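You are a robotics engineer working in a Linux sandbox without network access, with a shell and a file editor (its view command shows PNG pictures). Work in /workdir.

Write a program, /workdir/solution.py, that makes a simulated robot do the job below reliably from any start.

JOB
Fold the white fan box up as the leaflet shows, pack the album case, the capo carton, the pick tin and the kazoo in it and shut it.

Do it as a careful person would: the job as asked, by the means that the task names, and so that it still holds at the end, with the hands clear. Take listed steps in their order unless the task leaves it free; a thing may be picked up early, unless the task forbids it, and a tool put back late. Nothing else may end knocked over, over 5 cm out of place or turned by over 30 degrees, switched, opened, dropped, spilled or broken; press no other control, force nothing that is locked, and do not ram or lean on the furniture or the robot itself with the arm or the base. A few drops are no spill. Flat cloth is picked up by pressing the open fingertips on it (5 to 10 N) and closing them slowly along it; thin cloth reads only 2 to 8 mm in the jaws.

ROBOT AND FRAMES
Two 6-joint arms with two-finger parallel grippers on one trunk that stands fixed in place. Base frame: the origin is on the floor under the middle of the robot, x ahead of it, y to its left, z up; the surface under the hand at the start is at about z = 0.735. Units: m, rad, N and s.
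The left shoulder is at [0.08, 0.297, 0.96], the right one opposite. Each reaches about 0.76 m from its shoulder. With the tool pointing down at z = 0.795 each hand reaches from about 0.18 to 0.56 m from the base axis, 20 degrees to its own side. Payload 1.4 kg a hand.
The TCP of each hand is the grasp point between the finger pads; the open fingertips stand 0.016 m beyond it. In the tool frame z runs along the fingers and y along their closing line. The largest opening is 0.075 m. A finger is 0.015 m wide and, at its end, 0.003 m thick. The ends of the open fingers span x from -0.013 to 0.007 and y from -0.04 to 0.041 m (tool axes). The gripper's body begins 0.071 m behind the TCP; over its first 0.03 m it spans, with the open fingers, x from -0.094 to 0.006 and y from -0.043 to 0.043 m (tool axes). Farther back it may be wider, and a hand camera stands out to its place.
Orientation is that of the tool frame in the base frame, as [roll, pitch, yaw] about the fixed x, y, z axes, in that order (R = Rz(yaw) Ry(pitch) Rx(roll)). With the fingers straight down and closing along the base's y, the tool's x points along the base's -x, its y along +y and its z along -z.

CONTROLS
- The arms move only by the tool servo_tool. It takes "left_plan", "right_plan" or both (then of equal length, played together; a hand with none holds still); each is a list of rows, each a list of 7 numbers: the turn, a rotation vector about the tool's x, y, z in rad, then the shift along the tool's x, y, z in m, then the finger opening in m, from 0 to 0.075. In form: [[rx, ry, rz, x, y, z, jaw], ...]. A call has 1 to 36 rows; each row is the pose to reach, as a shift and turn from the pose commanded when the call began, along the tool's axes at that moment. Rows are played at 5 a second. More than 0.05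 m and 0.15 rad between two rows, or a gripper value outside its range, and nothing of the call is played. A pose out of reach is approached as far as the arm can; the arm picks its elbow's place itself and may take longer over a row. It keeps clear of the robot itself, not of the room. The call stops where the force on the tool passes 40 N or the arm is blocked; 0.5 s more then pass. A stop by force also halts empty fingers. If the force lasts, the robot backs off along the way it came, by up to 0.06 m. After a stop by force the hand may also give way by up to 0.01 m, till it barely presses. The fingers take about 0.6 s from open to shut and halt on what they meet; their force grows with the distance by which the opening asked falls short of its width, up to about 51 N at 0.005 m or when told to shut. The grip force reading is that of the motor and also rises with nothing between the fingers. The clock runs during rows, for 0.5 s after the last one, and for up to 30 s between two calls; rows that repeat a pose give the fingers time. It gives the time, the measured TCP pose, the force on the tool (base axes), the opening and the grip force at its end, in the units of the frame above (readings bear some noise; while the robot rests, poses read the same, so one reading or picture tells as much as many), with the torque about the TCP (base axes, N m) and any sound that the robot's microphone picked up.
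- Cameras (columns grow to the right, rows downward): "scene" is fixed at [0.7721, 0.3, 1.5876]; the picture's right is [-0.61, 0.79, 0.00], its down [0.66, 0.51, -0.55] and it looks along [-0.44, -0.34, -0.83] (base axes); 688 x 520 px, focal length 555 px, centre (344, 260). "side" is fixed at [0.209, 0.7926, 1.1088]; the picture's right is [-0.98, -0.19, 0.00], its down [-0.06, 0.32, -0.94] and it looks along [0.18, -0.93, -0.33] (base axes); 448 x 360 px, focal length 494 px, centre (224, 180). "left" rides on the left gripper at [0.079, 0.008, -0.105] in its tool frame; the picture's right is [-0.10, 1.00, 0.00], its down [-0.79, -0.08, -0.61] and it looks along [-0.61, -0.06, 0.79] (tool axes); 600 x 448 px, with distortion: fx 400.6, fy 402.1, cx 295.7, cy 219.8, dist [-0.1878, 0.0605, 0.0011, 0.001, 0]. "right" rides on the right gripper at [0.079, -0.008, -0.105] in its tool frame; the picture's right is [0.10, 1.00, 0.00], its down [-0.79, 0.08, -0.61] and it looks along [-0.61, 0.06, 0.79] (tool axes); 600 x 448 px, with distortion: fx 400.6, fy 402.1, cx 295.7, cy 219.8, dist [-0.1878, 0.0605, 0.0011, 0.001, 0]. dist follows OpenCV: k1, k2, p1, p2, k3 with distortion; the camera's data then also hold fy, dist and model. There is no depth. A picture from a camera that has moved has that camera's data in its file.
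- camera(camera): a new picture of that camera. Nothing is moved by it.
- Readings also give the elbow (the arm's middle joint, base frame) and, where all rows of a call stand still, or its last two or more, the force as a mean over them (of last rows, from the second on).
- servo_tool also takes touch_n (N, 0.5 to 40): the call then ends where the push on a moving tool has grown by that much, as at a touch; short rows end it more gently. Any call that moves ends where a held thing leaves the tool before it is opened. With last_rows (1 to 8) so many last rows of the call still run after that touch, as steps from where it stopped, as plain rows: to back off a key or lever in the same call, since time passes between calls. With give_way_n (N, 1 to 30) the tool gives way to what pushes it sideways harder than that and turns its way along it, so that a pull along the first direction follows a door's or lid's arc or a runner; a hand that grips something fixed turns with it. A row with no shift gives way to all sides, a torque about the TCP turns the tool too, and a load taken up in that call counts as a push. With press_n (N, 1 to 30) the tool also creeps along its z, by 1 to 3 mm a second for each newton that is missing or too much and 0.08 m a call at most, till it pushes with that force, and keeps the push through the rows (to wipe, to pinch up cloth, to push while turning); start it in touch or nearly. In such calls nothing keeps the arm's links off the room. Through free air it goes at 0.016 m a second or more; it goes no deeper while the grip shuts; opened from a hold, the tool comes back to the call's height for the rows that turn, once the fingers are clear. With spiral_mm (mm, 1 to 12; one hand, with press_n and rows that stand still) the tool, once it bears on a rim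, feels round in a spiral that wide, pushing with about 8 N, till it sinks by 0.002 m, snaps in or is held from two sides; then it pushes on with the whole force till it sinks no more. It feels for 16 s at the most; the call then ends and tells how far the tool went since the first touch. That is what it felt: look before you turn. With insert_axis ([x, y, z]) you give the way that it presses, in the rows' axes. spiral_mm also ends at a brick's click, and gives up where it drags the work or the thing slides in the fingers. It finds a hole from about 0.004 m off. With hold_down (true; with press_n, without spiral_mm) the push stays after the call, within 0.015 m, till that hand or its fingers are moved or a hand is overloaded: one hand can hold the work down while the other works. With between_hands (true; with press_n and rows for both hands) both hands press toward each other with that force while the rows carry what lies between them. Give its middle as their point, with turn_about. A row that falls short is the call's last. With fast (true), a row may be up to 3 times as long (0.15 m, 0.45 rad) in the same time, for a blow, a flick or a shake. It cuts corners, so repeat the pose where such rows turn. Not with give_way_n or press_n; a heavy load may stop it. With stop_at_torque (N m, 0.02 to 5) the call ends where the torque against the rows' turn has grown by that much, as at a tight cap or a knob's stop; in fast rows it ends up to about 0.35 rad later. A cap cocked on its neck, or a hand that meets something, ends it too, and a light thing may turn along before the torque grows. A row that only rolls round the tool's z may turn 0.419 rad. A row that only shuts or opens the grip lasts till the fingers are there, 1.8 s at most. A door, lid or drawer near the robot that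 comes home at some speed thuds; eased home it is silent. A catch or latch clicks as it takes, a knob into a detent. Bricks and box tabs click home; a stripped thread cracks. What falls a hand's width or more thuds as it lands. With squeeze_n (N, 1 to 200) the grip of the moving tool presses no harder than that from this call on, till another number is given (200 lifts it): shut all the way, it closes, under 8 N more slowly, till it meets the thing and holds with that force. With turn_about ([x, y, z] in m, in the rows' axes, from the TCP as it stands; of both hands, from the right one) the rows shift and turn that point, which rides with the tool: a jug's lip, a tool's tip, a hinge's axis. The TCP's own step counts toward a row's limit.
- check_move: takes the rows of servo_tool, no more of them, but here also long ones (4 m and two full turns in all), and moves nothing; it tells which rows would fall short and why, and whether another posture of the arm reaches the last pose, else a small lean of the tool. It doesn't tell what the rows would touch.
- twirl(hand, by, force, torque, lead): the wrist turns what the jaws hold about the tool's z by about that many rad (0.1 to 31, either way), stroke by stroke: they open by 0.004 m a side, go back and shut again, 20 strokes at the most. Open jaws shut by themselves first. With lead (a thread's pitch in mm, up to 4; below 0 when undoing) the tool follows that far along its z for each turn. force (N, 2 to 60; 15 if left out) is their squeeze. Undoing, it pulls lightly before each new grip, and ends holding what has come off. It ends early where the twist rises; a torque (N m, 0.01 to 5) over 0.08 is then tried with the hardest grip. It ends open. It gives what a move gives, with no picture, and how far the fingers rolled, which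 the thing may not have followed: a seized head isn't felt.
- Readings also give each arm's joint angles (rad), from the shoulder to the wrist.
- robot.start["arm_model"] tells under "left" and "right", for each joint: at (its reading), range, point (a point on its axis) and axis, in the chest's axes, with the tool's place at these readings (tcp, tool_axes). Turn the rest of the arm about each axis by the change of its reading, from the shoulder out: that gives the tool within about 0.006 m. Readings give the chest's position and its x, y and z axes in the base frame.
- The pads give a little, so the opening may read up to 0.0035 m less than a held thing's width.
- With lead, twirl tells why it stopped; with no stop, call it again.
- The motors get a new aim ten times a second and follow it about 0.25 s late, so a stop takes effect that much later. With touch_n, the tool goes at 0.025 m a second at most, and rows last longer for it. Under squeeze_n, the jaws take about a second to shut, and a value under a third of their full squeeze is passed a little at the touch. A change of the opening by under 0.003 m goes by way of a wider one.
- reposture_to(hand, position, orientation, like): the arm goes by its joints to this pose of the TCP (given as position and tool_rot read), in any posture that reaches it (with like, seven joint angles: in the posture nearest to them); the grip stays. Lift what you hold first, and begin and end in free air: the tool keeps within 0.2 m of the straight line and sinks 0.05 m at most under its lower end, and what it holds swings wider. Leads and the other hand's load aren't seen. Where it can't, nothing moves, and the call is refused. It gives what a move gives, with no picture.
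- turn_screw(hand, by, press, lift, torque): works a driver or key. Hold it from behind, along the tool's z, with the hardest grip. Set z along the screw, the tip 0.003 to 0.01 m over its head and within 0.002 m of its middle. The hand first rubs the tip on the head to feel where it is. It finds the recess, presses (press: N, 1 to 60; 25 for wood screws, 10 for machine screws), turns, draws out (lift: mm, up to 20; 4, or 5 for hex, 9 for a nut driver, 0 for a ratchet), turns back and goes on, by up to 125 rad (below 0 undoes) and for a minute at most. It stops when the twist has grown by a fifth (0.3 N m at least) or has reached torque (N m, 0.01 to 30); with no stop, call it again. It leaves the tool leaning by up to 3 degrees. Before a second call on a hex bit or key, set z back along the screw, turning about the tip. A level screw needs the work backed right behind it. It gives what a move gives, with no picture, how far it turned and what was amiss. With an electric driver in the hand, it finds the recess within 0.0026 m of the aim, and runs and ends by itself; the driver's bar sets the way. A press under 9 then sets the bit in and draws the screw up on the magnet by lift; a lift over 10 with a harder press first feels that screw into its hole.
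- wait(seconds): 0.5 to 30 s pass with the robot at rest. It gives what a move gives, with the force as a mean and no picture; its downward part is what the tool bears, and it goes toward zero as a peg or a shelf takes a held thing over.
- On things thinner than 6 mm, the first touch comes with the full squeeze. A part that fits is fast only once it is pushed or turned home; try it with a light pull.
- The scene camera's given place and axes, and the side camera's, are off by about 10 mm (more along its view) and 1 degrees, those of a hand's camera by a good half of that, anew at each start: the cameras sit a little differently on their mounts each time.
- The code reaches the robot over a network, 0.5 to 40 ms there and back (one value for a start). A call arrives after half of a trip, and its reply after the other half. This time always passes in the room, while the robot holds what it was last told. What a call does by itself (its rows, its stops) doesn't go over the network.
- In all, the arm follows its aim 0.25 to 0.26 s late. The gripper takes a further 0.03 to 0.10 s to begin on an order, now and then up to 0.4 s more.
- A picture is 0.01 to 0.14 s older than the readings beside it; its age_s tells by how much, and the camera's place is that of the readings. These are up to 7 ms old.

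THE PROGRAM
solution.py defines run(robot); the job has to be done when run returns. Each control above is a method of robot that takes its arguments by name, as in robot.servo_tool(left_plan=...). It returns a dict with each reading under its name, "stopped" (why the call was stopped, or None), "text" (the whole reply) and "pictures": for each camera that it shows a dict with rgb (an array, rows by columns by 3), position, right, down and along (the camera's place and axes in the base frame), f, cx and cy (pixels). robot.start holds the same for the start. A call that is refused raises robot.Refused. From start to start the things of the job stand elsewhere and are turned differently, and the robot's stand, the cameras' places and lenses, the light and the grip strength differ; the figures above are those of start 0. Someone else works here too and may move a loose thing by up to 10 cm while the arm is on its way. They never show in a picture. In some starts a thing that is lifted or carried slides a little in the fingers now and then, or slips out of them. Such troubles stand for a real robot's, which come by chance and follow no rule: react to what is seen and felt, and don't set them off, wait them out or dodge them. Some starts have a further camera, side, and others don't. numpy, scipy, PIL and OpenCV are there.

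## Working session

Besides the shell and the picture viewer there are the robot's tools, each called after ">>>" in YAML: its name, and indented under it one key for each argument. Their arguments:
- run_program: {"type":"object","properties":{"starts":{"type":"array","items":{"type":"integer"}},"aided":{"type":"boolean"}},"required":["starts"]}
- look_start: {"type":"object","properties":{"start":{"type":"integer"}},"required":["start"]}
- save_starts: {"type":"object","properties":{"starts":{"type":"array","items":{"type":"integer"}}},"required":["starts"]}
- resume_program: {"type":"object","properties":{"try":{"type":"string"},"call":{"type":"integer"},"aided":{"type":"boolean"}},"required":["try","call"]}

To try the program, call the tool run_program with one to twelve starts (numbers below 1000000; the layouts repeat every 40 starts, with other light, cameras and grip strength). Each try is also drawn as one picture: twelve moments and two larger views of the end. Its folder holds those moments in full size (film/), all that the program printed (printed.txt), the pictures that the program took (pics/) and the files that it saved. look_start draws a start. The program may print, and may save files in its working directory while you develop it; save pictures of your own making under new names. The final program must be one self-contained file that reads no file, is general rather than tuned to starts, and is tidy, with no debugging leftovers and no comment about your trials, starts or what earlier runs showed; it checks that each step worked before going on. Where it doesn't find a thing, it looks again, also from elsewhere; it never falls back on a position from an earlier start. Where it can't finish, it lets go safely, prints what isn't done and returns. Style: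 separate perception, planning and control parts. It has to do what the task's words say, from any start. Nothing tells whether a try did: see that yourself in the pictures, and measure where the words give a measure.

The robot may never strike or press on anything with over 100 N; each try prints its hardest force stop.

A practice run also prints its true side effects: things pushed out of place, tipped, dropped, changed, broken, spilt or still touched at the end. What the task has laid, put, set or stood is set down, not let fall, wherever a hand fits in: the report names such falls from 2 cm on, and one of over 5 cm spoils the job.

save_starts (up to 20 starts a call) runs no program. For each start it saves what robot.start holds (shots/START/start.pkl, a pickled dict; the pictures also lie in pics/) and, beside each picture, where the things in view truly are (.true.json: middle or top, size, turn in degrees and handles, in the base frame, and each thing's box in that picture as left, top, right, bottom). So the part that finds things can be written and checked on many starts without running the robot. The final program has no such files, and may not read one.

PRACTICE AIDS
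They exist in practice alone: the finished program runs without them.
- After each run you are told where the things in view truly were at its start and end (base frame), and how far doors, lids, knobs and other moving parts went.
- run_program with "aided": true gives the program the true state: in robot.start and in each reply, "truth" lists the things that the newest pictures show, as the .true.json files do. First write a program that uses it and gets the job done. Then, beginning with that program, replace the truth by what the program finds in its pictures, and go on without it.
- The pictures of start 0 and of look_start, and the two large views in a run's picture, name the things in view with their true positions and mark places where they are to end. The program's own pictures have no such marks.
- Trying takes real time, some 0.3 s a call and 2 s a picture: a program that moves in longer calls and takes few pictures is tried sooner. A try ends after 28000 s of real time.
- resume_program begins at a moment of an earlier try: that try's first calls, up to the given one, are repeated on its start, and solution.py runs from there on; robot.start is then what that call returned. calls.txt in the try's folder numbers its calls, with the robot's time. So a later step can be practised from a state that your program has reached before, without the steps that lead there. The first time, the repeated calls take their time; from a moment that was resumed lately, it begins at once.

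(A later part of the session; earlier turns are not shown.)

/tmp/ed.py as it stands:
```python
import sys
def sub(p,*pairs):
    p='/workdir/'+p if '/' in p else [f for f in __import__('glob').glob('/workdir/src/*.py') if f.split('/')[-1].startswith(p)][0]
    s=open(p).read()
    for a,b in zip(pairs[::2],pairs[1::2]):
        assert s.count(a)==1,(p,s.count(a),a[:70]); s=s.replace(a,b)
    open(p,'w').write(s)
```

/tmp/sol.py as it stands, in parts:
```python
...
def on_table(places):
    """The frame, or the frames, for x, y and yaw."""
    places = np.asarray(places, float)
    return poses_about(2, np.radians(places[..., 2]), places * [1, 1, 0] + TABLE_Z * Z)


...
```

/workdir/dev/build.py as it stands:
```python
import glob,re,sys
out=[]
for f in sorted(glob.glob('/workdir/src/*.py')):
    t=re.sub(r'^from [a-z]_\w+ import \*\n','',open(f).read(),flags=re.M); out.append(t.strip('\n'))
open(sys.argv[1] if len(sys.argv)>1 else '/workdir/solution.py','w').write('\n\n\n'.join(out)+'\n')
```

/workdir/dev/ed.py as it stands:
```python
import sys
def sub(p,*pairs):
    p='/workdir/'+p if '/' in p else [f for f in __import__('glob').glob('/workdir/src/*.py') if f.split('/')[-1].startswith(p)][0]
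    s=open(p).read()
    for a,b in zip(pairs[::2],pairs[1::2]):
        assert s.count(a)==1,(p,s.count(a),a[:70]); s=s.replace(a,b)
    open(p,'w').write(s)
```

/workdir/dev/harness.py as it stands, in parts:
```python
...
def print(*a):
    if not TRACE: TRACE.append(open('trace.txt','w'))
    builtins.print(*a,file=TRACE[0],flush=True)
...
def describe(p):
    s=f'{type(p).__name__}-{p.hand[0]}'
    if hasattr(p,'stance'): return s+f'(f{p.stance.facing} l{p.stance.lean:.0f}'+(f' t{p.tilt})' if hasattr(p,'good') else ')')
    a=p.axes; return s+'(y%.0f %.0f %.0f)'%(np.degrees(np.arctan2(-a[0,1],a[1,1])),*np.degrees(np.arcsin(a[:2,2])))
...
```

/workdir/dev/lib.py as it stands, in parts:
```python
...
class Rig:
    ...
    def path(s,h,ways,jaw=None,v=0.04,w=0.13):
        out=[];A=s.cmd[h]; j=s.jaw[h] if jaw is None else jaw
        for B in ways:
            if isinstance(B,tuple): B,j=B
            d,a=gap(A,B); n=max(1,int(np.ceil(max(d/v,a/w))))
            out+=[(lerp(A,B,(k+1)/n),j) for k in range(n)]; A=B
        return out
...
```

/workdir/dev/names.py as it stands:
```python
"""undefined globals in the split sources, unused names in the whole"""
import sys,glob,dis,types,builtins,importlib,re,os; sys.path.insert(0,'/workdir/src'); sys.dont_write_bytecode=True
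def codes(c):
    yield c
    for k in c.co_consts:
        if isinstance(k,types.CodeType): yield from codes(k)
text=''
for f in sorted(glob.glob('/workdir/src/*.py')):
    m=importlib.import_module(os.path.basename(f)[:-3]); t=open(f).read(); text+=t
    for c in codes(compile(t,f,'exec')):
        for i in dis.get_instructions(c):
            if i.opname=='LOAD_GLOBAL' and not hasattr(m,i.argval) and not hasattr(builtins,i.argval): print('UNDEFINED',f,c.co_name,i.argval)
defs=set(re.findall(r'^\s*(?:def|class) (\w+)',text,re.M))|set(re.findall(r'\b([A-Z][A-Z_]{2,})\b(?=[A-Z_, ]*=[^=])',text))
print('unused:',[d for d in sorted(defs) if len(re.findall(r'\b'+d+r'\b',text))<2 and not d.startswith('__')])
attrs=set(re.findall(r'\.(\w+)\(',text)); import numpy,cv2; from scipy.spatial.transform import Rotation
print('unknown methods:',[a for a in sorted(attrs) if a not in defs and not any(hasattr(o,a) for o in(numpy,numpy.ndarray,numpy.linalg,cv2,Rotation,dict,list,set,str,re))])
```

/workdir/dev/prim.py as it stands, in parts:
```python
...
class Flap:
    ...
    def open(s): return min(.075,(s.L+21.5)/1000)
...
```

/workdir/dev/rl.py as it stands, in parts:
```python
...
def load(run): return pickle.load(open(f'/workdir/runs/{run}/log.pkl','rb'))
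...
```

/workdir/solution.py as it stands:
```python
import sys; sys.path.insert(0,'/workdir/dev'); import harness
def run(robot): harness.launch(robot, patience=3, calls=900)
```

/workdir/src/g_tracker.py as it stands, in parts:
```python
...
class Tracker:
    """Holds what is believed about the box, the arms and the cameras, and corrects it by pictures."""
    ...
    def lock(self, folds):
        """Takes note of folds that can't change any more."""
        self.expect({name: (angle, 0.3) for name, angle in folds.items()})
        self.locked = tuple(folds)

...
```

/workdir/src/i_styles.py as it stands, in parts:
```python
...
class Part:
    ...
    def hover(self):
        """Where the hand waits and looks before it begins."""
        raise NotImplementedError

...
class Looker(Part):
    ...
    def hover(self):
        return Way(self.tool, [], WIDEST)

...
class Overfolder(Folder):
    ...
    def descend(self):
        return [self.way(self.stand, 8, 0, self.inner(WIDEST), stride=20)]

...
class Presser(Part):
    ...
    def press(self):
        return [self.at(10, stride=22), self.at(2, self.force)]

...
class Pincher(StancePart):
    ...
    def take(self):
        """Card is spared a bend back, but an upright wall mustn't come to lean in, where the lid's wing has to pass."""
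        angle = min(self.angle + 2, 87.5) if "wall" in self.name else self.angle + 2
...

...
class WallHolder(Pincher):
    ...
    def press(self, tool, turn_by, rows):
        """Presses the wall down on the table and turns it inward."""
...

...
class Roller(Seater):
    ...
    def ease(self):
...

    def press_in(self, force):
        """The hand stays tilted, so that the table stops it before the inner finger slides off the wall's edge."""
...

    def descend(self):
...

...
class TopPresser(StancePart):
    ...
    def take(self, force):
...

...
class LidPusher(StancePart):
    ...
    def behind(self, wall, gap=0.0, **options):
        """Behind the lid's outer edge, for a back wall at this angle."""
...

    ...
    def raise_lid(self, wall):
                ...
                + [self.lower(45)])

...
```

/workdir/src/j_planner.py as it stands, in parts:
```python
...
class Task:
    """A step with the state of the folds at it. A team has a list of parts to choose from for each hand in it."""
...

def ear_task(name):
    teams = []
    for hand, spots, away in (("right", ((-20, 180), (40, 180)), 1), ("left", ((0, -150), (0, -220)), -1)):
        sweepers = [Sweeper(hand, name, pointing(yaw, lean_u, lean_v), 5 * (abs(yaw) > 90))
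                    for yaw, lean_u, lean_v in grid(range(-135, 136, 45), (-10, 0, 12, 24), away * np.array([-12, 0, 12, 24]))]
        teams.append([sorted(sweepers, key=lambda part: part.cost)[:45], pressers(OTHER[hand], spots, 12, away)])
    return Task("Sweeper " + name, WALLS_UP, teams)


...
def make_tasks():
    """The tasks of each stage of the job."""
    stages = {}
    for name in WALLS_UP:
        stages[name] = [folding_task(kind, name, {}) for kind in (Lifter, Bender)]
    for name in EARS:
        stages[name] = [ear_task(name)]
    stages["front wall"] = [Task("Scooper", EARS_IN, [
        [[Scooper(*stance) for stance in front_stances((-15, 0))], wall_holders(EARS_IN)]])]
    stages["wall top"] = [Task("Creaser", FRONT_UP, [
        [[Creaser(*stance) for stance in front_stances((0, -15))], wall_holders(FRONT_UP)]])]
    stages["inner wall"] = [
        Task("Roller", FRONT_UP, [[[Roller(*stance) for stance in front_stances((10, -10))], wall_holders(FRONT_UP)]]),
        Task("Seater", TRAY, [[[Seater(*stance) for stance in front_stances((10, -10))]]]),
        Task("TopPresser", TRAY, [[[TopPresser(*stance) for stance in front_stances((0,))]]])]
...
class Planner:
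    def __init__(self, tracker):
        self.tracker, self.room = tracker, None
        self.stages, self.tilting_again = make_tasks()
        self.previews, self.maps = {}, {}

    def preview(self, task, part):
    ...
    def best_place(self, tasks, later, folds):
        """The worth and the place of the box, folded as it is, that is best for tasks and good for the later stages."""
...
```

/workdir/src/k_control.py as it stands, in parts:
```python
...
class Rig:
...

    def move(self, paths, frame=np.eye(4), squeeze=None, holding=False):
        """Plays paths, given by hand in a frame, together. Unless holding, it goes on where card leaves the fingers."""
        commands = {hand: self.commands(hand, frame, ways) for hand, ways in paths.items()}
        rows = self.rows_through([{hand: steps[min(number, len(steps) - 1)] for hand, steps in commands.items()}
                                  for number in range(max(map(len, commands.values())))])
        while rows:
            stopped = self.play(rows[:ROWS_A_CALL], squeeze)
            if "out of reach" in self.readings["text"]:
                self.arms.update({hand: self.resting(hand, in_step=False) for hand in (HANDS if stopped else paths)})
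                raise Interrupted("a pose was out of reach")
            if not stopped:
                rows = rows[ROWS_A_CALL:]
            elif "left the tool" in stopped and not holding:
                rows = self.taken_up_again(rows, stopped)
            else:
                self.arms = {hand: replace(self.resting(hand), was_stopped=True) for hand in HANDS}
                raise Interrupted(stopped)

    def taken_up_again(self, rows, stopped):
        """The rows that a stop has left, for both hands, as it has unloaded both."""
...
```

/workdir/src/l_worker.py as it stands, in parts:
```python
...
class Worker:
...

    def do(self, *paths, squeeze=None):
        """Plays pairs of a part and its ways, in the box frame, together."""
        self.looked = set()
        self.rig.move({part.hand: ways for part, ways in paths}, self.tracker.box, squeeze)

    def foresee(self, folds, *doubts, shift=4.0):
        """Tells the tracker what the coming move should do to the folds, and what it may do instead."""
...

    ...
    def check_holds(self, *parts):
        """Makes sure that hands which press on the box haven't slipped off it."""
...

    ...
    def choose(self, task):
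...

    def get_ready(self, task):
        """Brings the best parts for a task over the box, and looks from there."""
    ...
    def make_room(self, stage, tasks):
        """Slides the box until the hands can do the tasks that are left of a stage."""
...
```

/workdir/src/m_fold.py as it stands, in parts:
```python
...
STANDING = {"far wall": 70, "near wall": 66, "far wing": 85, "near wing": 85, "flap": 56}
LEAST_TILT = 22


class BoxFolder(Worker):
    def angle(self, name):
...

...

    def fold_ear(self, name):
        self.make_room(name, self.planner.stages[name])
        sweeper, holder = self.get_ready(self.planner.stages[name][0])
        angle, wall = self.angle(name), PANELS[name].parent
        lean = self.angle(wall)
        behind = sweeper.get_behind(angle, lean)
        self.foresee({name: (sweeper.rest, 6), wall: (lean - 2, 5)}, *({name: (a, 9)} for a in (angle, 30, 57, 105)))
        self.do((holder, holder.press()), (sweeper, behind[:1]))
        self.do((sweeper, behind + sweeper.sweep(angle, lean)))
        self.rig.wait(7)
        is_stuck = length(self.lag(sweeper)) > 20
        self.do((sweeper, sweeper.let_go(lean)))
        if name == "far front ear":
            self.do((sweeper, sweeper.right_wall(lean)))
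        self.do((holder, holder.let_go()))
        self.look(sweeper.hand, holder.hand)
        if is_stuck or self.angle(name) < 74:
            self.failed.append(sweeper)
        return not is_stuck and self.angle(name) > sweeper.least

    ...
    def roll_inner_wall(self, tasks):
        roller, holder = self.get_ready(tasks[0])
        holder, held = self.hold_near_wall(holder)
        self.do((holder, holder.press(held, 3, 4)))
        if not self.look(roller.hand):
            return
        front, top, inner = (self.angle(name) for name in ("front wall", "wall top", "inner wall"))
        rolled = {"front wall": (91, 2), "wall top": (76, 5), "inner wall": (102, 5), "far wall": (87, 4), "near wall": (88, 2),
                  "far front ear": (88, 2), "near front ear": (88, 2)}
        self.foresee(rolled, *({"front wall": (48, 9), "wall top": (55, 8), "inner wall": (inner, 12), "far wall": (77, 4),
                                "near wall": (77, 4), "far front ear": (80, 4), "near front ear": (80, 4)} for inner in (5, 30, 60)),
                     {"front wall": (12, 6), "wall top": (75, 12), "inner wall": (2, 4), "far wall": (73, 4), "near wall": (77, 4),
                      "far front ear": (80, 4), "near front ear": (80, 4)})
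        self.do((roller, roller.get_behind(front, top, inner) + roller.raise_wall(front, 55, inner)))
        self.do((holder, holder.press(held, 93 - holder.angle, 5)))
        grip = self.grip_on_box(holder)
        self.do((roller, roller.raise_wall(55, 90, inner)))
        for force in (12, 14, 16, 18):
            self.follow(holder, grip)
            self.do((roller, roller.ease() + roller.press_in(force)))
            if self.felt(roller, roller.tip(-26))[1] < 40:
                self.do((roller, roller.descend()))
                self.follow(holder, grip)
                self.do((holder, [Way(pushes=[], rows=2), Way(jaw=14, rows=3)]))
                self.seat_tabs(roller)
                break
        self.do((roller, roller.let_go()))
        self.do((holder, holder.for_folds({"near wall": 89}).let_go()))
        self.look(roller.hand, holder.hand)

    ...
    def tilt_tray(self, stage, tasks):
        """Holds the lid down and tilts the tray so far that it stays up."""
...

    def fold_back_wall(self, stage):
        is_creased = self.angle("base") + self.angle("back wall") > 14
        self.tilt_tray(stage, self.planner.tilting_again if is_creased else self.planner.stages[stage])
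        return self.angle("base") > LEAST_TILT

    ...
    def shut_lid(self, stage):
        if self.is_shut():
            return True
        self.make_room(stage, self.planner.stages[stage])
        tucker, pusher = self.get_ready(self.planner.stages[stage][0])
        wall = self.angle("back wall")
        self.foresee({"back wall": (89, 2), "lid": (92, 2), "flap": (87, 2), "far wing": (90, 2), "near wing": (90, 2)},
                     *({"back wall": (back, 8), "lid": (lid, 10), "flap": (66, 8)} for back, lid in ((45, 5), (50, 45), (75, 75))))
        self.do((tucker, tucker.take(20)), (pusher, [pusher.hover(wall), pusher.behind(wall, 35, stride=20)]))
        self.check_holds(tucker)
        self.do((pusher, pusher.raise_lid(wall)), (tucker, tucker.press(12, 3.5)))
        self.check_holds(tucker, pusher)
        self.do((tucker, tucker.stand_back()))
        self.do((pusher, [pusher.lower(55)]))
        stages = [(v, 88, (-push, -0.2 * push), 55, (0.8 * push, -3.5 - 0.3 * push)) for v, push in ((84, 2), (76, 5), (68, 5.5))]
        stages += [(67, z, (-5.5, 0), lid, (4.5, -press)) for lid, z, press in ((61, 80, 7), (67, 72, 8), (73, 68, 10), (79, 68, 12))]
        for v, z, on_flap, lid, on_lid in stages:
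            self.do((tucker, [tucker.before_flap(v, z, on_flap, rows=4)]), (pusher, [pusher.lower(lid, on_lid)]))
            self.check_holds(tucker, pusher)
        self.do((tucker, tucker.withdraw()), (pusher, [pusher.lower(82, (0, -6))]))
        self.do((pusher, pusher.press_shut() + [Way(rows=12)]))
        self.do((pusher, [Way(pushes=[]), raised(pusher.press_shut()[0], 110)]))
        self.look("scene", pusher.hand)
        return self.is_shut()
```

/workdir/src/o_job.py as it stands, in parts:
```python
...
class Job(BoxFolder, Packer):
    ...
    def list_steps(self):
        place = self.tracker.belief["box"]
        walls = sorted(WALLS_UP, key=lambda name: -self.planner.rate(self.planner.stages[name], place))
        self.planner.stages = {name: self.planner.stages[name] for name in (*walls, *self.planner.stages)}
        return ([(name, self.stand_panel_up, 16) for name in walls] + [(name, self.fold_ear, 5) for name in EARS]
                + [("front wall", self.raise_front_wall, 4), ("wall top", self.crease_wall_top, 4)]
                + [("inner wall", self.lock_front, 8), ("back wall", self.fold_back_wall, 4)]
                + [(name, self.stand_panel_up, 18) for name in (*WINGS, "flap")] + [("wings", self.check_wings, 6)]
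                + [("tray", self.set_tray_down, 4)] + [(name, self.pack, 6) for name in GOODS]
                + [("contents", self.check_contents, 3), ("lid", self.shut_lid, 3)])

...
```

```bash
cd /workdir && python dev/lc.py 104_start33 79 90 | cut -c1-250; cat src/g_tracker.py; sed -n 1,200p dev/harness.py
```

```text
79 fold_ear:135 t200  L tip[-476.  400.  251.] aim[-476.  400.  251.] F[-0.  1. -0.] w75.1 g0 R tip[   2. -217.   96.] aim[   3. -217.   96.] F[ 3.  0. -0.] w2.2 g0 | [ 470. -193.  -31.] e [ 1. -6. -1.]  
80 fold_ear:135 t201  | [ 470. -193.  -31.] e [ 1. -6. -1.]  
81 fold_ear:135 t207  L tip[-115. -123.   82.] aim[-114. -121.   84.] F[ 1. -1. -0.] w1.5 g0 | [ 470. -193.  -31.] e [ 1. -6. -1.]  
84 fold_ear:140 t209  L tip[-120. -119.   66.] aim[-117. -120.   68.] F[ 2. -1. -1.] w1.5 g0 R tip[  -2. -221.    3.] aim[   3. -217.    3.] F[-1. -1. 16.] w1.9 g0 | [ 470. -193.  -31.] e [-0. -8. -1.]  
85 fold_ear:141 t213  L tip[-64. -63.  50.] aim[-64. -49.  43.] F[ 1. -3.  1.] w1.5 g0 | [ 470. -193.  -31.] e [-0. -8. -1.] NS=83 nbe=132 
86 fold_ear:142 t221  | [ 470. -193.  -31.] e [-0. -8. -1.]  
87 fold_ear:144 t222  L tip[ -60. -102.   97.] aim[ -61. -102.  101.] F[-2.  1. -0.] w1.5 g0 | [ 470. -193.  -31.] e [-0. -8. -1.] NS=77 nbe=78 
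88 fold_ear:147 t224  L tip[ -60. -103.  100.] aim[ -61. -102.  101.] F[ 1. -1. -1.] w1.5 g0 R tip[   4. -218.   96.] aim[   3. -217.   96.] F[ 0. -1. -1.] w2.2 g0 | [ 470. -193.  -31.] e [-0. -8. -1.]  
from g_goods import *
# ======================================================================================================================
# Perception: keeping track of the box
# ======================================================================================================================

GOOD_FIT, SURE_FIT = 0.5, 0.62


class Tracker:
    """Holds what is believed about the box, the arms and the cameras, and corrects it by pictures."""

    def __init__(self):
        self.belief = first_belief()
        self.random = np.random.default_rng(0)
        self.last_joints = {hand: np.zeros(6) for hand in HANDS}
        self.locked = ()

    @property
    def box(self):
        return box_frame(self.belief)

    @property
    def folds(self):
        return fold_angles(self.belief)

    def expect(self, folds):
        """Takes note of angles and their spreads, by name, that folds should have now."""
        self.belief = self.belief.assuming(folds)

    def lock(self, folds):
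        """Takes note of folds that can't change any more."""
        self.expect({name: (angle, 0.3) for name, angle in folds.items()})
        self.locked = tuple(folds)

    def unsettle(self, shift=3.0, turn_by=1.0, folds=1.0):
        """Takes note that the box was touched."""
        self.belief.loosen("box", [shift, shift, turn_by])
        for name, angle in self.folds.items():
            if abs(angle) > 5 and name not in self.locked:
                self.belief.loosen(name, folds)

    def note_posture(self, view):
        if view.camera in HANDS:
            joints = view.joints[view.camera]
            kept = np.exp(-(length(joints - self.last_joints[view.camera]) / 0.7) ** 2)
            self.belief.fade(view.camera + " slack", min(kept, 0.95), SLACK)
            self.last_joints[view.camera] = joints

    def fit_box(self, prior, view):
        """The belief after one picture, the log odds that the picture supports it, and the share of matched edges."""
        free = free_pixels(prior, view)

        def model(belief):
            edges = unmasked(box_edges(view, camera_pose(belief, view), box_frame(belief), fold_angles(belief)), view, free)
            return edges, box_slopes(belief, view, edges)

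        belief, edges, matched = fit_edges(view, prior, prior, model, free, self.random)
        odds = 2 * edges.weights @ (matched - 0.42 * edges.chances)
        surprise = length(np.linalg.solve(prior.root(), belief.mean - prior.mean)) ** 2 / 2
        return belief, odds - surprise, edges.weights @ matched / (edges.weights @ edges.chances + 2)

    def best_fit(self, prior, views, states):
        """The belief after pictures, for the state of the folds that they support most; None if they support none.

        The first state is the likeliest.
        """
        results = []
        for number, state in enumerate(states):
            belief, supports = prior.assuming(state), []
            for view in views:
                fitted, odds, share = self.fit_box(belief, view)
                if share > GOOD_FIT and odds > 0:
                    belief, supports = fitted, supports + [odds]
            if supports:
                results.append((belief, sum(supports) - 2.0 * (number > 0)))
        if len(results) < 2:
            return results[0][0] if results else None
        beliefs, totals = zip(*results)
        return beliefs[np.argmax(totals + 0.7 * sum(colour_odds(beliefs, view) for view in views))]

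    def correct(self, views, doubts=()):
        """Corrects the belief by pictures of one moment. Doubts are other states of the folds that may be the case.

        Returns whether a picture showed the box near where it was expected.
        """
        for view in views:
            self.note_posture(view)
        prior = self.belief
        expected = {name: (prior[name][0], prior.spread(name)[0]) for doubt in doubts for name in doubt}
        states = [{**expected, **doubt} for doubt in ({}, *doubts)]
        fitted = self.best_fit(prior, views, states)
        if fitted is None:
            return False
        if doubts:
            # With the box in its place, the states are compared on equal terms.
            placed = fitted.copy()
            placed.covariance += 0.03 * prior.covariance
            fitted = self.best_fit(placed, views, states) or fitted
        self.belief = fitted
        return True

    def search(self, view, middle, spans, doubts=()):
        """Looks for the box within spans in x, y and yaw around a place, with its folds as expected or as doubted."""
        finds = []
        for state in ({}, *doubts):
            prior = self.belief.assuming(state)
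            place, contrast = search_box(prior, view, middle, spans)
            prior.reset("box", place, [12, 12, 3])
            fitted, odds, share = self.fit_box(prior, view)
            if contrast > 0.2 and share > SURE_FIT and odds > 6:
                finds.append((odds, fitted["box"]))
        if finds:
            self.belief.reset("box", max(finds, key=lambda find: find[0])[1], [8, 8, 2])
        return bool(finds) and self.correct([view], doubts)

    def gauge(self, view):
        """Corrects the belief by a hand's picture, allowing for an arm that stands much farther off than most do."""
        self.fit_fingers(view)
        wide, joints = self.belief.copy(), self.belief.parts[view.camera + " joints"]
        wide.covariance[joints, joints] *= 4
        if self.fit_box(wide, view)[1] > self.fit_box(self.belief, view)[1] + 6:
            self.belief = wide
        return self.correct([view])

    def fit_fingers(self, view):
        """Corrects the mount of a hand's camera by the outlines of the open fingers."""
        belief, edges, matched = fit_edges(view, self.belief, self.belief, lambda state: finger_edges(state, view),
                                           None, self.random)
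        if edges.weights @ matched > GOOD_FIT * edges.weights @ edges.chances:
            self.belief = belief
"""development wrapper: logging, truth comparison, checkpoints"""
import sys,pickle,time,traceback,types,os,shutil,glob
import numpy as np
np.set_printoptions(precision=1,suppress=True,linewidth=200)
TN={'far wall':'left side','near wall':'right side','far front ear':'left front ear','far back ear':'left back ear','near front ear':'right front ear','near back ear':'right back ear','far wing':'left lid wing','near wing':'right lid wing','flap':'lid flap','front wall':'front wall','wall top':'wall top','inner wall':'inner wall','back wall':'back wall','lid':'lid'}
SH={'far wall':'FS','near wall':'NS','far front ear':'ffe','far back ear':'fbe','near front ear':'nfe','near back ear':'nbe','far wing':'fw','near wing':'nw','flap':'F','front wall':'FW','wall top':'WT','inner wall':'IW','back wall':'BW','lid':'L','base':'T'}
def truth_state(th):
    b=th.get('white fan box')
    if not b: return None,{}
    yaw=(b['yaw'])%360-180; t=b.get('tilt',0); f={n:th['white fan box '+m]['now'] for n,m in TN.items() if 'now' in th.get('white fan box '+m,{})}
    f['base']=t if t>3 else 0
    if 'back wall' in f: f['back wall']-=f['base']
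    back=81.5*(1-np.cos(np.radians(f['base'])))
    return np.array([b['centre'][0]*1e3-np.sin(np.radians(yaw))*back,b['centre'][1]*1e3+np.cos(np.radians(yaw))*back,yaw]),f
import builtins
TRACE=[]
def print(*a):
    if not TRACE: TRACE.append(open('trace.txt','w'))
    builtins.print(*a,file=TRACE[0],flush=True)
class Proxy:
    def __init__(s,robot): s.r=robot; s.start=robot.start; s.Refused=robot.Refused; s.n=0; s.th={}; s.calls=[]; s.note(robot.start)
    def note(s,r): s.th.update({t['name']:t for t in r.get('truth',[])}); s.now={t['name'] for t in r.get('truth',[])}
    def __getattr__(s,name):
        def call(**k):
            r=getattr(s.r,name)(**k); s.n+=1; s.note(r)
            fr=[f'{f.name}:{f.lineno}' for f in traceback.extract_stack()[:-1] if f.filename.endswith(('m_fold.py','n_pack.py','o_job.py'))][-1:]
            s.calls.append(dict(n=s.n,name=name,at=fr,r={a:b for a,b in r.items() if a not in('pictures','truth')},truth=truth_state(s.th),aim={h:s.job.rig.aimed(h).tool for h in('left','right')} if hasattr(s,'job') and 'job' in s.__dict__ else None,box=s.job.tracker.box if 'job' in s.__dict__ else None,belief=s.job.tracker.belief.mean.copy() if 'job' in s.__dict__ else None))
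            for l in r.get('text','').split('\n'):
                if l.startswith(('stopped','heard')) or 'out of reach' in l: print(f'  [{s.n}]',fr,l[:150])
            return r
        return call
def launch(robot,resume=None,until=None,cheat=False,hook=None,verbose=0,patience=99,calls=9999):
    os.makedirs('src',exist_ok=True)
    for f in glob.glob('/workdir/src/*.py'): shutil.copy(f,'src')
    sys.path.insert(0,os.path.abspath('src')); sys.dont_write_bytecode=True
    import o_job as J
    P=Proxy(robot); looks=[]
    if resume:
        st=pickle.load(open(resume,'rb')); P.start=dict(robot.start,**st['readings']); P.start['pictures']={c:None for c in st['cams']}; P.n=st['n']; P.th=st['th']
    job=J.Job(P); P.job=job
    if resume:
        job.tracker.__dict__.update(st['tracker']); job.rig.arms=st['arms']; job.planner.room=st['room']; job.planner.maps=st['maps'] if st.get('ver')==VER() else {}
        job.list_steps_order=st['order']; job.planner.stages={n:job.planner.stages[n] for n in (*[o for o in st['order'] if o in job.planner.stages],*job.planner.stages)}
        keep=dict(job.planner.stages); al={s[0]:s for s in job.list_steps()}; job.planner.stages=keep; job.steps=[al[n] for n in al if n not in st['done']]
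        for k,v in st.get('extra',{}).items(): setattr(job,k,v)
    done=list(st['done']) if resume else []
    T=job.tracker; correct=T.correct
    def logged(views,doubts=()):
        before=pickle.dumps(T.__dict__ and {k:v for k,v in T.__dict__.items() if not callable(v)}); ok=correct(views,doubts); tb,tf=truth_state(P.th)
        looks.append(dict(n=P.n,tracker=before,views=[(v.camera,v.src) for v in views],doubts=doubts,truth=(tb,tf),ok=ok,th=dict(P.th)))
        f=T.folds; last=logged.__dict__.setdefault('last',{}); ch=[n for n in f if abs(f[n]-last.get(n,0))>4 or (n in tf and abs(f[n]-tf[n])>4 and abs(f[n]-tf[n]-last.get('e'+n,0))>2)]
        for n in ch: last[n]=f[n]; last['e'+n]=f[n]-tf.get(n,f[n])
        e=T.belief['box']-tb if tb is not None else np.zeros(3); jump=np.abs(e-last.get('e',np.zeros(3)))*[1,1,2]; last['e']=e
        if ch or not ok or jump.max()>3 or verbose: print(f" [{P.n}] {'+'.join(v.camera[0]+v.camera[1]*(v.camera[0]=='s') for v in views)} {'' if ok else 'LOST '}box {T.belief['box'].round().astype(int)} e{e}",' '.join(f"{SH[n]}={f[n]:.0f}"+(f"/{tf[n]:.0f}" if n in tf else '') for n in ch))
        if cheat and tb is not None:
            for n in tf:
                if abs(f[n]-tf[n])>9: T.belief.reset(n,tf[n],3); print('   cheat',n)
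        return ok
    T.correct=logged
    def view(camera):
        pic=P.camera(camera=camera)['pictures'][camera]; v=J.View(camera,pic,job.rig.readings); import cv2
        v.src=({k:(cv2.imencode('.png',np.asarray(x))[1] if k=='rgb' else x) for k,x in pic.items()},{k:x for k,x in job.rig.readings.items() if k not in('pictures','truth')}); return v
    job.rig.view=view
    insist=job.insist
    def step(name,skill,tries):
        pickle.dump(dict(tracker={k:v for k,v in T.__dict__.items() if not callable(v)},arms=job.rig.arms,room=job.planner.room,maps=job.planner.maps,ver=VER(),order=list(job.planner.stages),done=list(done),n=P.n,th=P.th,cams=job.fixed_cameras,readings={k:x for k,x in job.rig.readings.items() if k not in('pictures','truth')},extra={k:getattr(job,k) for k in('goods','handled','settled','released') if hasattr(job,k)}),open(name.replace(' ','_')+'.pkl','wb'))
        if name==until: raise SystemExit
        print(f'{name} @{P.n} t{job.rig.readings.get("time",0):.0f}')
        def tried(n):
            count.append(1)
            if len(count)>patience+{'wall':8,'wing':10,'flap':8}.get(n.split()[-1],0)*(n not in('front wall','back wall','inner wall')) or P.n>calls: print('impatient'); raise SystemExit
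            try: return skill(n)
            except J.Interrupted as e: print('  interrupted:',str(e)[:60]); raise
        count=[]
        insist(name,tried,tries); done.append(name)
    job.insist=step
    carry=job.carry
    def carried(goal): print('  carry to',goal); return carry(goal)
    job.carry=carried
    gr=job.get_ready
    def ready(task):
        parts=gr(task); d=' '.join(describe(p) for p in parts)
        if d!=ready.__dict__.get('d'): print('  ',d)
        ready.d=d; return parts
    job.get_ready=ready
    ng=job.note_good
    def noted(good,view,middle,span):
        s=ng(good,view,middle,span); t=P.th.get(good.name); o=''
        if s and t: o=f" e{np.r_[s.frame[:2,3]-np.array(t['centre'][:2])*1e3,J.wrap(J.place_of(s.frame)[2]-t['yaw']-90,180)].round().astype(int)}"
        tb=truth_state(P.th)[0]
        if t and tb is not None:
            q=J.apply(J.inverse(J.on_table(tb)),np.array(t['centre'])*1e3)
            if np.abs(q[:2]).max()<100: o+=f" inbox{np.r_[q,J.wrap(t['yaw']+90-tb[2]+45,180)-45].round().astype(int)} tilt{t.get('tilt')}"
        looks.append(dict(n=P.n,good=good.name,tracker=pickle.dumps({k:v for k,v in T.__dict__.items() if not callable(v)}),views=[(view.camera,view.src)],middle=middle,span=span,th=dict(P.th)))
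        if verbose or not s or 'inbox' in o or (t and np.abs(s.frame[:2,3]-np.array(t['centre'][:2])*1e3).max()>12): print(f" [{P.n}] {view.camera[0]} {good.name[:4]} "+(f"{s.score:.2f}"+o if s else 'unseen'+o))
        return s
    job.note_good=noted
    ph=job.planner.plan_handling
    def planned(good,frame):
        parts=ph(good,frame); print('  ',' '.join(describe(p)[8:] for p in parts)); return parts
    job.planner.plan_handling=planned
    if hook: hook(job,J,P)
    try: job.work(); job.clear_hands(); print('DONE')
    except SystemExit: pass
    except Exception as e: m=('EXC',repr(e),[f'{f.name}:{f.lineno}' for f in traceback.extract_tb(e.__traceback__)][2:]); print(*m); builtins.print(*m)
    finally: pickle.dump(dict(looks=looks,calls=P.calls),open('log.pkl','wb')); print('end @',P.n)
def describe(p):
    s=f'{type(p).__name__}-{p.hand[0]}'
    if hasattr(p,'stance'): return s+f'(f{p.stance.facing} l{p.stance.lean:.0f}'+(f' t{p.tilt})' if hasattr(p,'good') else ')')
    a=p.axes; return s+'(y%.0f %.0f %.0f)'%(np.degrees(np.arctan2(-a[0,1],a[1,1])),*np.degrees(np.arcsin(a[:2,2])))
def VER():
    import hashlib; return hashlib.md5(b''.join(open(f'/workdir/src/{n}.py','rb').read() for n in('i_styles','j_planner'))).hexdigest()
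```

```bash
cd /workdir && PYTHONPATH=dev:$PYTHONPATH python - <<'E'
from ed import sub
sub('k_', '''    def move(self, paths, frame=np.eye(4), squeeze=None, holding=False):
        """Plays paths, given by hand in a frame, together. Unless holding, it goes on where card leaves the fingers."""
''', '''    def move(self, paths, frame=np.eye(4), squeeze=None, holding=False, jolts=0):
        """Plays paths, given by hand in a frame, together.

        Unless holding, it goes on where card leaves the fingers. It also goes on after so many jolts of snapping card.
        """
''', '''            elif "left the tool" in stopped and not holding:
                rows = self.taken_up_again(rows, stopped)
''', '''            elif "left the tool" in stopped and not holding:
                rows = self.taken_up_again(rows, stopped)
            elif "force" in stopped and jolts:
                rows, jolts = self.taken_up_again(rows, stopped), jolts - 1
''')
sub('l_', '''    def do(self, *paths, squeeze=None):''', '''    def do(self, *paths, **options):''',
 '''self.tracker.box, squeeze)''', '''self.tracker.box, **options)''')
sub('m_', '''roller.ease() + roller.press_in(force)))''', '''roller.ease() + roller.press_in(force)), jolts=2)''',
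 '''self.do((roller, roller.descend()))''', '''self.do((roller, roller.descend()), jolts=2)''',
 '''    def fold_ear(self, name):
        self.make_room(name, self.planner.stages[name])
        sweeper, holder = self.get_ready(self.planner.stages[name][0])
''', '''    def fold_ear(self, name):
        self.make_room(name, self.planner.stages[name])
        return self.sweep_ear(name, self.planner.stages[name][0])

    def sweep_ear(self, name, task):
        sweeper, holder = self.get_ready(task)
''',
 '''    def fold_back_wall(self, stage):
        is_creased = self.angle("base") + self.angle("back wall") > 14
        self.tilt_tray(stage, self.planner.tilting_again if is_creased else self.planner.stages[stage])
        return''', '''    def is_back_creased(self):
        return self.angle("base") + self.angle("back wall") > 14

    def fold_back_wall(self, stage):
        """Where the back wall won't come up, the ear that stands out most is in its way."""
        self.tilt_tray(stage, self.planner.tilting_again if self.is_back_creased() else self.planner.stages[stage])
        if not self.is_back_creased():
            ear = min(EARS[:2], key=self.angle)
            self.make_room(stage, [self.planner.sweeping_again[ear]])
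            self.sweep_ear(ear, self.planner.sweeping_again[ear])
            self.tracker.lock(LOCKED)
        return''',
 '''        wall = self.angle("back wall")
        self.foresee({"back wall": (89, 2), "lid": (92, 2), "flap": (87, 2), "far wing": (90, 2), "near wing": (90, 2)},
                     *({"back wall": (back, 8), "lid": (lid, 10), "flap": (66, 8)} for back, lid in ((45, 5), (50, 45), (75, 75))))
        self.do((tucker, tucker.take(20)), (pusher, [pusher.hover(wall), pusher.behind(wall, 35, stride=20)]))
        self.check_holds(tucker)
        self.do((pusher, pusher.raise_lid(wall)), (tucker, tucker.press(12, 3.5)))
''', '''        wall = self.angle("back wall")
        self.do((tucker, tucker.take(18)), (pusher, [pusher.hover(wall), pusher.behind(wall, 35, stride=20)]))
        self.check_holds(tucker)
        self.foresee(SHUT_LID, *({"back wall": (back, 7), "lid": (lid, 10), "flap": (66, 8)}
                                 for back, lid in ((wall, self.angle("lid")), (48, 10), (50, 45), (75, 75))))
        self.do((pusher, pusher.raise_lid(wall)), (tucker, tucker.press(12, 3.5)))
''', '''LEAST_TILT = 22
''', '''LEAST_TILT = 22
SHUT_LID = {"back wall": (89, 2), "lid": (92, 2), "flap": (87, 2), "far wing": (90, 2), "near wing": (90, 2)}
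''')
sub('j_', '''def ear_task(name):
    teams = []
    for hand, spots, away in (("right", ((-20, 180), (40, 180)), 1), ("left", ((0, -150), (0, -220)), -1)):
''', '''def ear_task(name, folds, front_spots):
    teams = []
    for hand, spots, away in (("right", front_spots, 1), ("left", ((0, -150), (0, -220)), -1)):
''', '''    return Task("Sweeper " + name, WALLS_UP, teams)''', '''    return Task(f"Sweeper {name} {front_spots}", folds, teams)''',
 '''[ear_task(name)]''', '''[ear_task(name, WALLS_UP, ((-20, 180), (40, 180)))]''',
 '''        self.stages, self.tilting_again = make_tasks()
''', '''        self.stages, self.tilting_again = make_tasks()
        self.sweeping_again = {name: ear_task(name, {**TRAY, name: 0}, ((-20, 25), (30, 25))) for name in EARS[:2]}
''')
sub('o_', '("back wall", self.fold_back_wall, 4)', '("back wall", self.fold_back_wall, 5)', '("lid", self.shut_lid, 3)', '("lid", self.shut_lid, 4)')
E
python dev/names.py; cat dev/stub.sh; cat > dev/t_again.py <<'E'
import sys,pickle; sys.path[:0]=['/workdir/src','/workdir/dev']; sys.dont_write_bytecode=True
from o_job import *
from harness import describe
st=pickle.load(open('/workdir/runs/104_start33/back_wall.pkl','rb'))
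T=Tracker(); T.__dict__.update(st['tracker']); P=Planner(T); P.room=st['room']
for ear,task in P.sweeping_again.items():
    for place in ([416,-116,22],[400,-150,0],[390,-200,-20]):
        w,parts=P.choose(task,on_table([place])); print(ear,place,round(w,1),[describe(p) for p in parts],[getattr(p,'spot',None) for p in parts])
    T.belief['box'][:]=[416,-116,22]
    print(P.best_place([task],[],T.folds))
E
time python dev/t_again.py
```

```text
unused: ['run']
unknown methods: ['camera', 'default_rng', 'group', 'product', 'reposture_to', 'servo_tool', 'standard_normal']
#!/bin/bash
printf "import sys; sys.path.insert(0,'/workdir/dev'); import harness\ndef run(robot): harness.launch(robot, $1)\n" > /workdir/solution.pyTraceback (most recent call last):
  File "/workdir/dev/t_again.py", line 8, in <module>
    w,parts=P.choose(task,on_table([place])); print(ear,place,round(w,1),[describe(p) for p in parts],[getattr(p,'spot',None) for p in parts])
                                                              ~~~~~^^^^^
TypeError: type numpy.ndarray doesn't define __round__ method

real	0m1.318s
user	0m1.481s
sys	0m0.036s
```

```bash
cd /workdir && sed -i 's/round(w,1)/round(float(w),1)/' dev/t_again.py && time python dev/t_again.py
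```

```text
near back ear [416, -116, 22] 23.9 ['Sweeper-r(y-95 23 23)', 'Presser-l(y-32 5 -20)'] [None, (-20, 25)]
near back ear [400, -150, 0] 18.6 ['Sweeper-r(y90 0 24)', 'Presser-l(y-32 20 -20)'] [None, (30, 25)]
near back ear [390, -200, -20] -17.4 ['Sweeper-r(y-91 12 12)', 'Presser-l(y-32 20 -20)'] [None, (-20, 25)]
(np.float64(24.69643110500541), array([470., -20., -10.]))
far back ear [416, -116, 22] 4.1 ['Sweeper-r(y5 23 23)', 'Presser-l(y-32 20 -20)'] [None, (-20, 25)]
far back ear [400, -150, 0] 20.1 ['Sweeper-r(y3 12 24)', 'Presser-l(y-32 20 -20)'] [None, (-20, 25)]
far back ear [390, -200, -20] 22.7 ['Sweeper-r(y-2 -10 24)', 'Presser-l(y-32 20 -20)'] [None, (-20, 25)]
(array(23.2), array([ 395., -120.,  -10.]))
real	0m19.147s
user	0m17.922s
sys	0m1.402s
```

```bash
cd /workdir && dev/stub.sh "resume='/workdir/runs/104_start33/back_wall.pkl', patience=3, verbose=1, until='near wing'"
```

```text
(no output)
```

>>> resume_program:
  try: "104_start33"
  call: 190
  aided: true

```text
start 33: the program ran to its end; ended at 572 s after 39 calls; force stops 0; side effects: none; picture: runs/105_start33/film.png
truly, at the start (base frame, m): white fan box middle [0.477, -0.2, 0.736], turned 148.0 degrees; album case middle [0.406, 0.22, 0.754], turned -91.0 degrees; white fan box inside top [0.476, -0.201, 0.738], turned 148.0 degrees; capo carton middle [0.482, 0.22, 0.755], turned -88.0 degrees; pick tin middle [0.328, 0.22, 0.753], turned -95.0 degrees; kazoo middle [0.552, 0.22, 0.756], turned -94.0 degrees; goods board middle [0.44, 0.22, 0.739], turned -90.0 degrees; white fan box right side middle [0.376, -0.137, 0.736], turned to 0.0 degrees (shut 90.0, open 0.0); white fan box right front ear middle [0.433, -0.046, 0.736], turned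 to -0.0 degrees (shut 90.0, open 0.0); white fan box right back ear middle [0.32, -0.229, 0.736], turned to 0.0 degrees (shut 90.0, open 0.0); white fan box right lid wing middle [0.272, -0.325, 0.736], turned to 0.0 degrees (shut 90.0, open 0.0); white fan box front wall middle [0.534, -0.108, 0.736], turned to -0.0 degrees (shut 90.0, open 0.0); white fan box back wall middle [0.42, -0.292, 0.736], turned to -0.0 degrees (shut 90.0, open 0.0); white fan box wall top middle [0.55, -0.082, 0.736], turned to -0.0 degrees (shut 90.0, open 0.0); white fan box inner wall middle [0.565, -0.057, 0.736], turned to -0.0 degrees (shut 90.0, open 0.0); white fan box lid middle [0.366, -0.379, 0.736], turned to 0.0 degrees (shut 90.0, open 0.0)
truly, at the end (base frame, m): white fan box middle [0.423, -0.124, 0.788], turned -157.0 degrees; album case middle [0.406, 0.22, 0.754], turned -91.0 degrees; white fan box inside top [0.424, -0.126, 0.788], turned -157.0 degrees; capo carton middle [0.482, 0.22, 0.755], turned -88.0 degrees; pick tin middle [0.328, 0.22, 0.753], turned -95.0 degrees; kazoo middle [0.552, 0.22, 0.756], turned -94.0 degrees; white fan box wall top middle [0.412, -0.1, 0.879], turned to 81.2 degrees (shut 90.0, open 0.0); white fan box front wall middle [0.405, -0.082, 0.86], turned to 89.5 degrees (shut 90.0, open 0.0); white fan box inner wall middle [0.407, -0.087, 0.857], turned to 97.9 degrees (shut 90.0, open 0.0); white fan box right front ear middle [0.348, -0.109, 0.859], turned to 89.6 degrees (shut 90.0, open 0.0); white fan box lid middle [0.499, -0.302, 0.737], turned to -0.0 degrees (shut 90.0, open 0.0); white fan box left front ear middle [0.464, -0.06, 0.859], turned to 89.6 degrees (shut 90.0, open 0.0); white fan box back wall middle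 [0.458, -0.207, 0.736], turned to 39.2 degrees (shut 90.0, open 0.0); white fan box right back ear middle [0.396, -0.221, 0.76], turned to 89.5 degrees (shut 90.0, open 0.0); white fan box left back ear middle [0.512, -0.173, 0.758], turned to 86.0 degrees (shut 90.0, open 0.0); white fan box right lid wing middle [0.401, -0.347, 0.737], turned to 0.5 degrees (shut 90.0, open 0.0)
truly, parts that move: white fan box right side turns from 90 (shut) to 0 (open) degrees: 0 at the start, 0 to 129.8 on the way, 88.8 at the end; white fan box right front ear turns from 90 (shut) to 0 (open) degrees: -0 at the start, -0.5 to 140.5 on the way, 89.6 at the end; white fan box right back ear turns from 90 (shut) to 0 (open) degrees: 0 at the start, -0.9 to 153.1 on the way, 89.5 at the end; white fan box right lid wing turns from 90 (shut) to 0 (open) degrees: 0 at the start, 0 to 0.6 on the way, 0.5 at the end; white fan box front wall turns from 90 (shut) to 0 (open) degrees: -0 at the start, -0.4 to 90.5 on the way, 89.5 at the end; white fan box back wall turns from 90 (shut) to 0 (open) degrees: -0 at the start, -1.1 to 87.9 on the way, 39.2 at the end; white fan box wall top turns from 90 (shut) to 0 (open) degrees: -0 at the start, -0.2 to 107.7 on the way, 81.2 at the end; white fan box inner wall turns from 90 (shut) to 0 (open) degrees: -0 at the start, -0 to 100.7 on the way, 97.9 at the end
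```

```bash
cd /workdir; cat runs/105_start33/trace.txt | cut -c1-200
```

```text
back wall @190 t475
 [196] l+r box [429 -95  10] e[-0.6 -9.3 -2.1] FW=89/90 WT=82/81 IW=98/98 FS=89/89 ffe=90/90 fbe=85/86 NS=89/89 nfe=90/90 nbe=81/77
   Tilter-l(f-1 l18) Presser-r(y31 14 33)
 [204] sc+r LOST box [429 -95  10] e[ 13.4  11.7 -13.1] T=36/0
 [206] sc+r box [ 418 -117   22] e[  1.8 -10.5  -0.6] T=0/0 fbe=90/86
 [210] r+l box [ 417 -118   22] e[  1.2 -11.   -0.8] 
   Sweeper-r(y-95 23 23) Presser-l(y-32 5 -20)
 [217] r+l box [ 417 -118   22] e[ 1.3 -9.6 -1.4] nbe=93/91
 [221] l+r box [ 417 -118   22] e[ 1.  -9.7 -1.3] 
   Tilter-l(f-1 l10) Presser-r(y5 14 33)
 [229] sc+r box [ 418 -118   22] e[  1.8 -11.2  -1.5] T=39/39
end @ 229
```

```bash
cd /workdir && python dev/build.py /tmp/sol.py && wc /tmp/sol.py && awk 'length>120' /tmp/sol.py | wc -l && awk 'length>130' /tmp/sol.py | wc -l; for f in src/*.py; do awk -v f=$(basename $f | cut -c1-4) 'length>120{print f":"NR": "$0}' $f; done; python -m pyflakes /tmp/sol.py 2>&1 | head; which black ruff flake8
```

```text
  3524  19803 172874 /tmp/sol.py
53
10
a_ge:103:     return points @ np.swapaxes(frames[..., :3, :3], -1, -2) + (origins[..., None, :] if np.ndim(points) > 1 else origins)
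b_ar:45:         chain = ((turret, 2, -side), (upper_arm, 1, 1), (forearm, 1, 1), (wrist, 1, 1), (roll, 0, -side), (roll, 2, -side))
b_ar:138:         cloud = np.concatenate([apply(one.links[block[0]], points) for block, points in zip(ARM_BLOCKS, BLOCK_POINTS)], -2)
d_go:13:     tints: tuple           # for each of its colours, the logs of red over green and of green over blue, and their spreads
e_vi:430:         local = apply(to_camera @ frame, PANEL_SAMPLES[name][0][PANEL_SAMPLES[name][2] < len(PANELS[name].outline)] + CARD / 2 * Z)
e_vi:448:     bins = (np.clip(6 * (colour[..., 1] - 2), 0, 23).astype(int), np.clip(25 * (colour[..., 0] - colour[..., 2]) + 10, 0, 39).astype(int))
g_go:40:     """For a grid of points in a frame: the logs of their colours and of a white, the sharpness, and which are in sight."""
g_go:93:     values, cells, seen = (array[::FINE_CELL, ::FINE_CELL] for array in (likeness_map(*looks, good) * seen, cells, seen))
g_go:105:     behind_card, _ = card_on_rays(panel_frames(inverse(frame) @ box_frame(belief), fold_angles(belief)), eye, cells[near])
g_tr:54:             edges = unmasked(box_edges(view, camera_pose(belief, view), box_frame(belief), fold_angles(belief)), view, free)
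h_wa:39:         count = way.rows or int(np.ceil(max(distance / way.stride, angle / 6, length((next_wrench - wrench)[:3]) / 4, 1)))
i_st:92:         pushes = [self.push(-pull, -self.PRESS * (1 - share), self.outer(width)), self.push(0, -self.PRESS * share, self.inner(width))]
i_st:98:             self.standing(x - step, self.opening - 3.5 * step, -3, 0.4, 3, jaw=self.opening - 3.5 * step, rows=2) for step in (1, 2, 3)]
i_st:196:             pushes = [self.push(*(-on_panel - [0, self.PRESS]), self.inner(width)), self.push(*on_panel, self.outer(width))]
i_st:279:         return Way(placed(self.axes, TIP_Z * Z, point - (self.overhang(angle, wall, height) + CARD / 2) * onward), **options)
i_st:302:         return Way(placed(self.axes, TIP_Z * Z, point - ((blade[blade @ up < 15] @ inward).max() + CARD / 2 + gap) * inward), **options)
i_st:307:         return [raised(outside, 50), Way(rows=2), outside, self.on_wall(92, pushes=[(-2 * self.side * X, TIP_Z * Z)], stride=8),
i_st:406:     """Bends the crease of the wall top well over, with the jaws as a fork. Only then will the tabs drop into their slots."""
i_st:433:         return [self.pinched(-15, force=(0, -3)), Way(jaw=45, rows=3), self.way(self.HINGE + 12, 110, -15, self.tip(), pushes=[])]
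i_st:491:         return [self.outer_finger(26, -33, 54, (-5, 1 - force)), self.outer_finger(9, -31, 52, (-3.5, -force), 5), Way(rows=3)]
i_st:571:         return self.way(*(polar(160, angle) + polar(height, angle + 90) + [-END_CREASE, 1.5]), -25, self.tip(), **options)
i_st:673:             rooms = np.array([np.min(side * x[(np.abs(y - along) < 16) & (side * x > 0)], initial=99) for side in (-1, 1)])
i_st:711:         return [Way(jaw=opening, rows=4), self.at(3, (0, 0), rows=2), self.at(30, stride=8), self.at(65), self.in_view(110)]
j_pl:34:     alongs = {facing: {"wall": (-20, 25, -50), "wing": (-220,), "flap": facing * np.array([-12, -38, 8])}[name.split()[-1]]
j_pl:38:              for hand in HANDS for facing in (-1, 1) for order, along in enumerate(alongs[facing]) for lean in (0, 10, 20, -10)]
j_pl:52:                     for yaw, lean_u, lean_v in grid(range(-135, 136, 45), (-10, 0, 12, 24), away * np.array([-12, 0, 12, 24]))]
j_pl:70:     pinchers = [Pincher(name, folds[name], Stance(hand, crease_frame(name, along, folds), facing, lean), 0.1 * abs(lean))
j_pl:80:                                      for hand in HANDS for spot in spots for yaw in (-90, 0, 90) for lean in (0, 20, 35)]]])
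j_pl:84:     parts = [Looker(hand, np.add(spot, (u, v)), pointing(yaw + turned, lean_u + 10 * lean, lean_v - 8 * SIDE[hand] * lean),
j_pl:92:             for facing in (-1, 1) for lean in leans for tilt in tilts if good.size[0] * abs(sin(tilt)) < good.size[2] - 2.5]
j_pl:105:     parts = handlers(good, placer.hand, frame, placer.stance.lean + np.array([0, -8, 8]), range(-36, 37, 6), 7 if in_box else 13)
j_pl:136:     stages["tray"] = [Task("Leveller", {**TILTED, **WINGS_UP}, [[[Leveller(*stance) for stance in front_stances((-30, 0))]]])]
j_pl:179:             self.previews[part] = tools, wrenches, jaws, gap_to_card(tools, jaws, card_points(task.folds, part.works)).min()
j_pl:227:             teams = [np.min([np.max([self.worth(self.margins(task, part, frames[free]), part.cost) for part in parts], 0)
j_pl:247:             options += [(min(worths), sum(worths), parts) for worths, parts in (zip(*c) for c in itertools.product(*ranks))]
j_pl:267:                     options.append((min(worth, other) * (1 + 0.02 * (worth + other)) if other > 0 else other, (picker, placer)))
j_pl:308:         for (task, step), share in ((pinching, 1), (pinching, 0.7), (dragging, 1), (pinching, 0.4), (dragging, 0.5), (pinching, 0.2)):
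k_co:118:                 turned = np.abs(joints_for(hand, command.tool) - joints_for(hand, last[hand])) * [1, 1, 1, 0.7, 0.7, 0.5]
k_co:120:             rows += [{hand: replace(command, tool=between(last[hand], command.tool, share)) for hand, command in goal.items()}
l_wo:8: SURVEY = {"right": ((0, 0, 0, 0, 170), (55, 0, 0, 40, 120), (90, 20, 0, -40, 100), (-50, 0, 0, -220, 130), (15, 10, 25, 0, 110)),
l_wo:41:         states = [{"base": (share * tilt, 0.3 + 0.4 * share * tilt), "back wall": ((1 - share) * tilt, 6)} for share in shares]
l_wo:57:         aimed, measured = (apply(tool, TIP_Z * Z) for tool in (self.rig.aimed(part.hand).tool, self.rig.measured(part.hand)))
l_wo:248:         pushes = None if isinstance(part, Pincher) else [(part.force * (0.45 * unit((places[-1] - start) * [1, 1, 0]) - Z), TIP_Z * Z)]
m_fo:16:         """Looks at what a folding move has done. A tilted tray may have tipped back, and its lid up against the hand."""
m_fo:209:         rolled = {"front wall": (91, 2), "wall top": (76, 5), "inner wall": (102, 5), "far wall": (87, 4), "near wall": (88, 2),
m_fo:211:         self.foresee(rolled, *({"front wall": (48, 9), "wall top": (55, 8), "inner wall": (inner, 12), "far wall": (77, 4),
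m_fo:212:                                 "near wall": (77, 4), "far front ear": (80, 4), "near front ear": (80, 4)} for inner in (5, 30, 60)),
m_fo:213:                      {"front wall": (12, 6), "wall top": (75, 12), "inner wall": (2, 4), "far wall": (73, 4), "near wall": (77, 4),
m_fo:335:         stages = [(v, 88, (-push, -0.2 * push), 55, (0.8 * push, -3.5 - 0.3 * push)) for v, push in ((84, 2), (76, 5), (68, 5.5))]
m_fo:336:         stages += [(67, z, (-5.5, 0), lid, (4.5, -press)) for lid, z, press in ((61, 80, 7), (67, 72, 8), (73, 68, 10), (79, 68, 12))]
n_pa:28:         around = [("right", box - 150 * Y), ("left", board + 130 * Y), ("left", board - 100 * X), ("left", board + 100 * X)]
n_pa:74:             sighting = other != good and sight_resting_good(self.tracker.belief, self.planner.room, view, other, middle, 100)
n_pa:161:         self.carry_good(picker, [Way(shifted(here, max(0, HIGH_CARRY + 20 - here[2, 3]) * Z), [], 0), picker.at(HIGH_CARRY)])
python3.13: No module named pyflakeswhich: no black in (/usr/local/sbin:/usr/local/bin:/usr/sbin:/usr/bin:/sbin:/bin)
which: no ruff in (/usr/local/sbin:/usr/local/bin:/usr/sbin:/usr/bin:/sbin:/bin)
which: no flake8 in (/usr/local/sbin:/usr/local/bin:/usr/sbin:/usr/bin:/sbin:/bin)
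```

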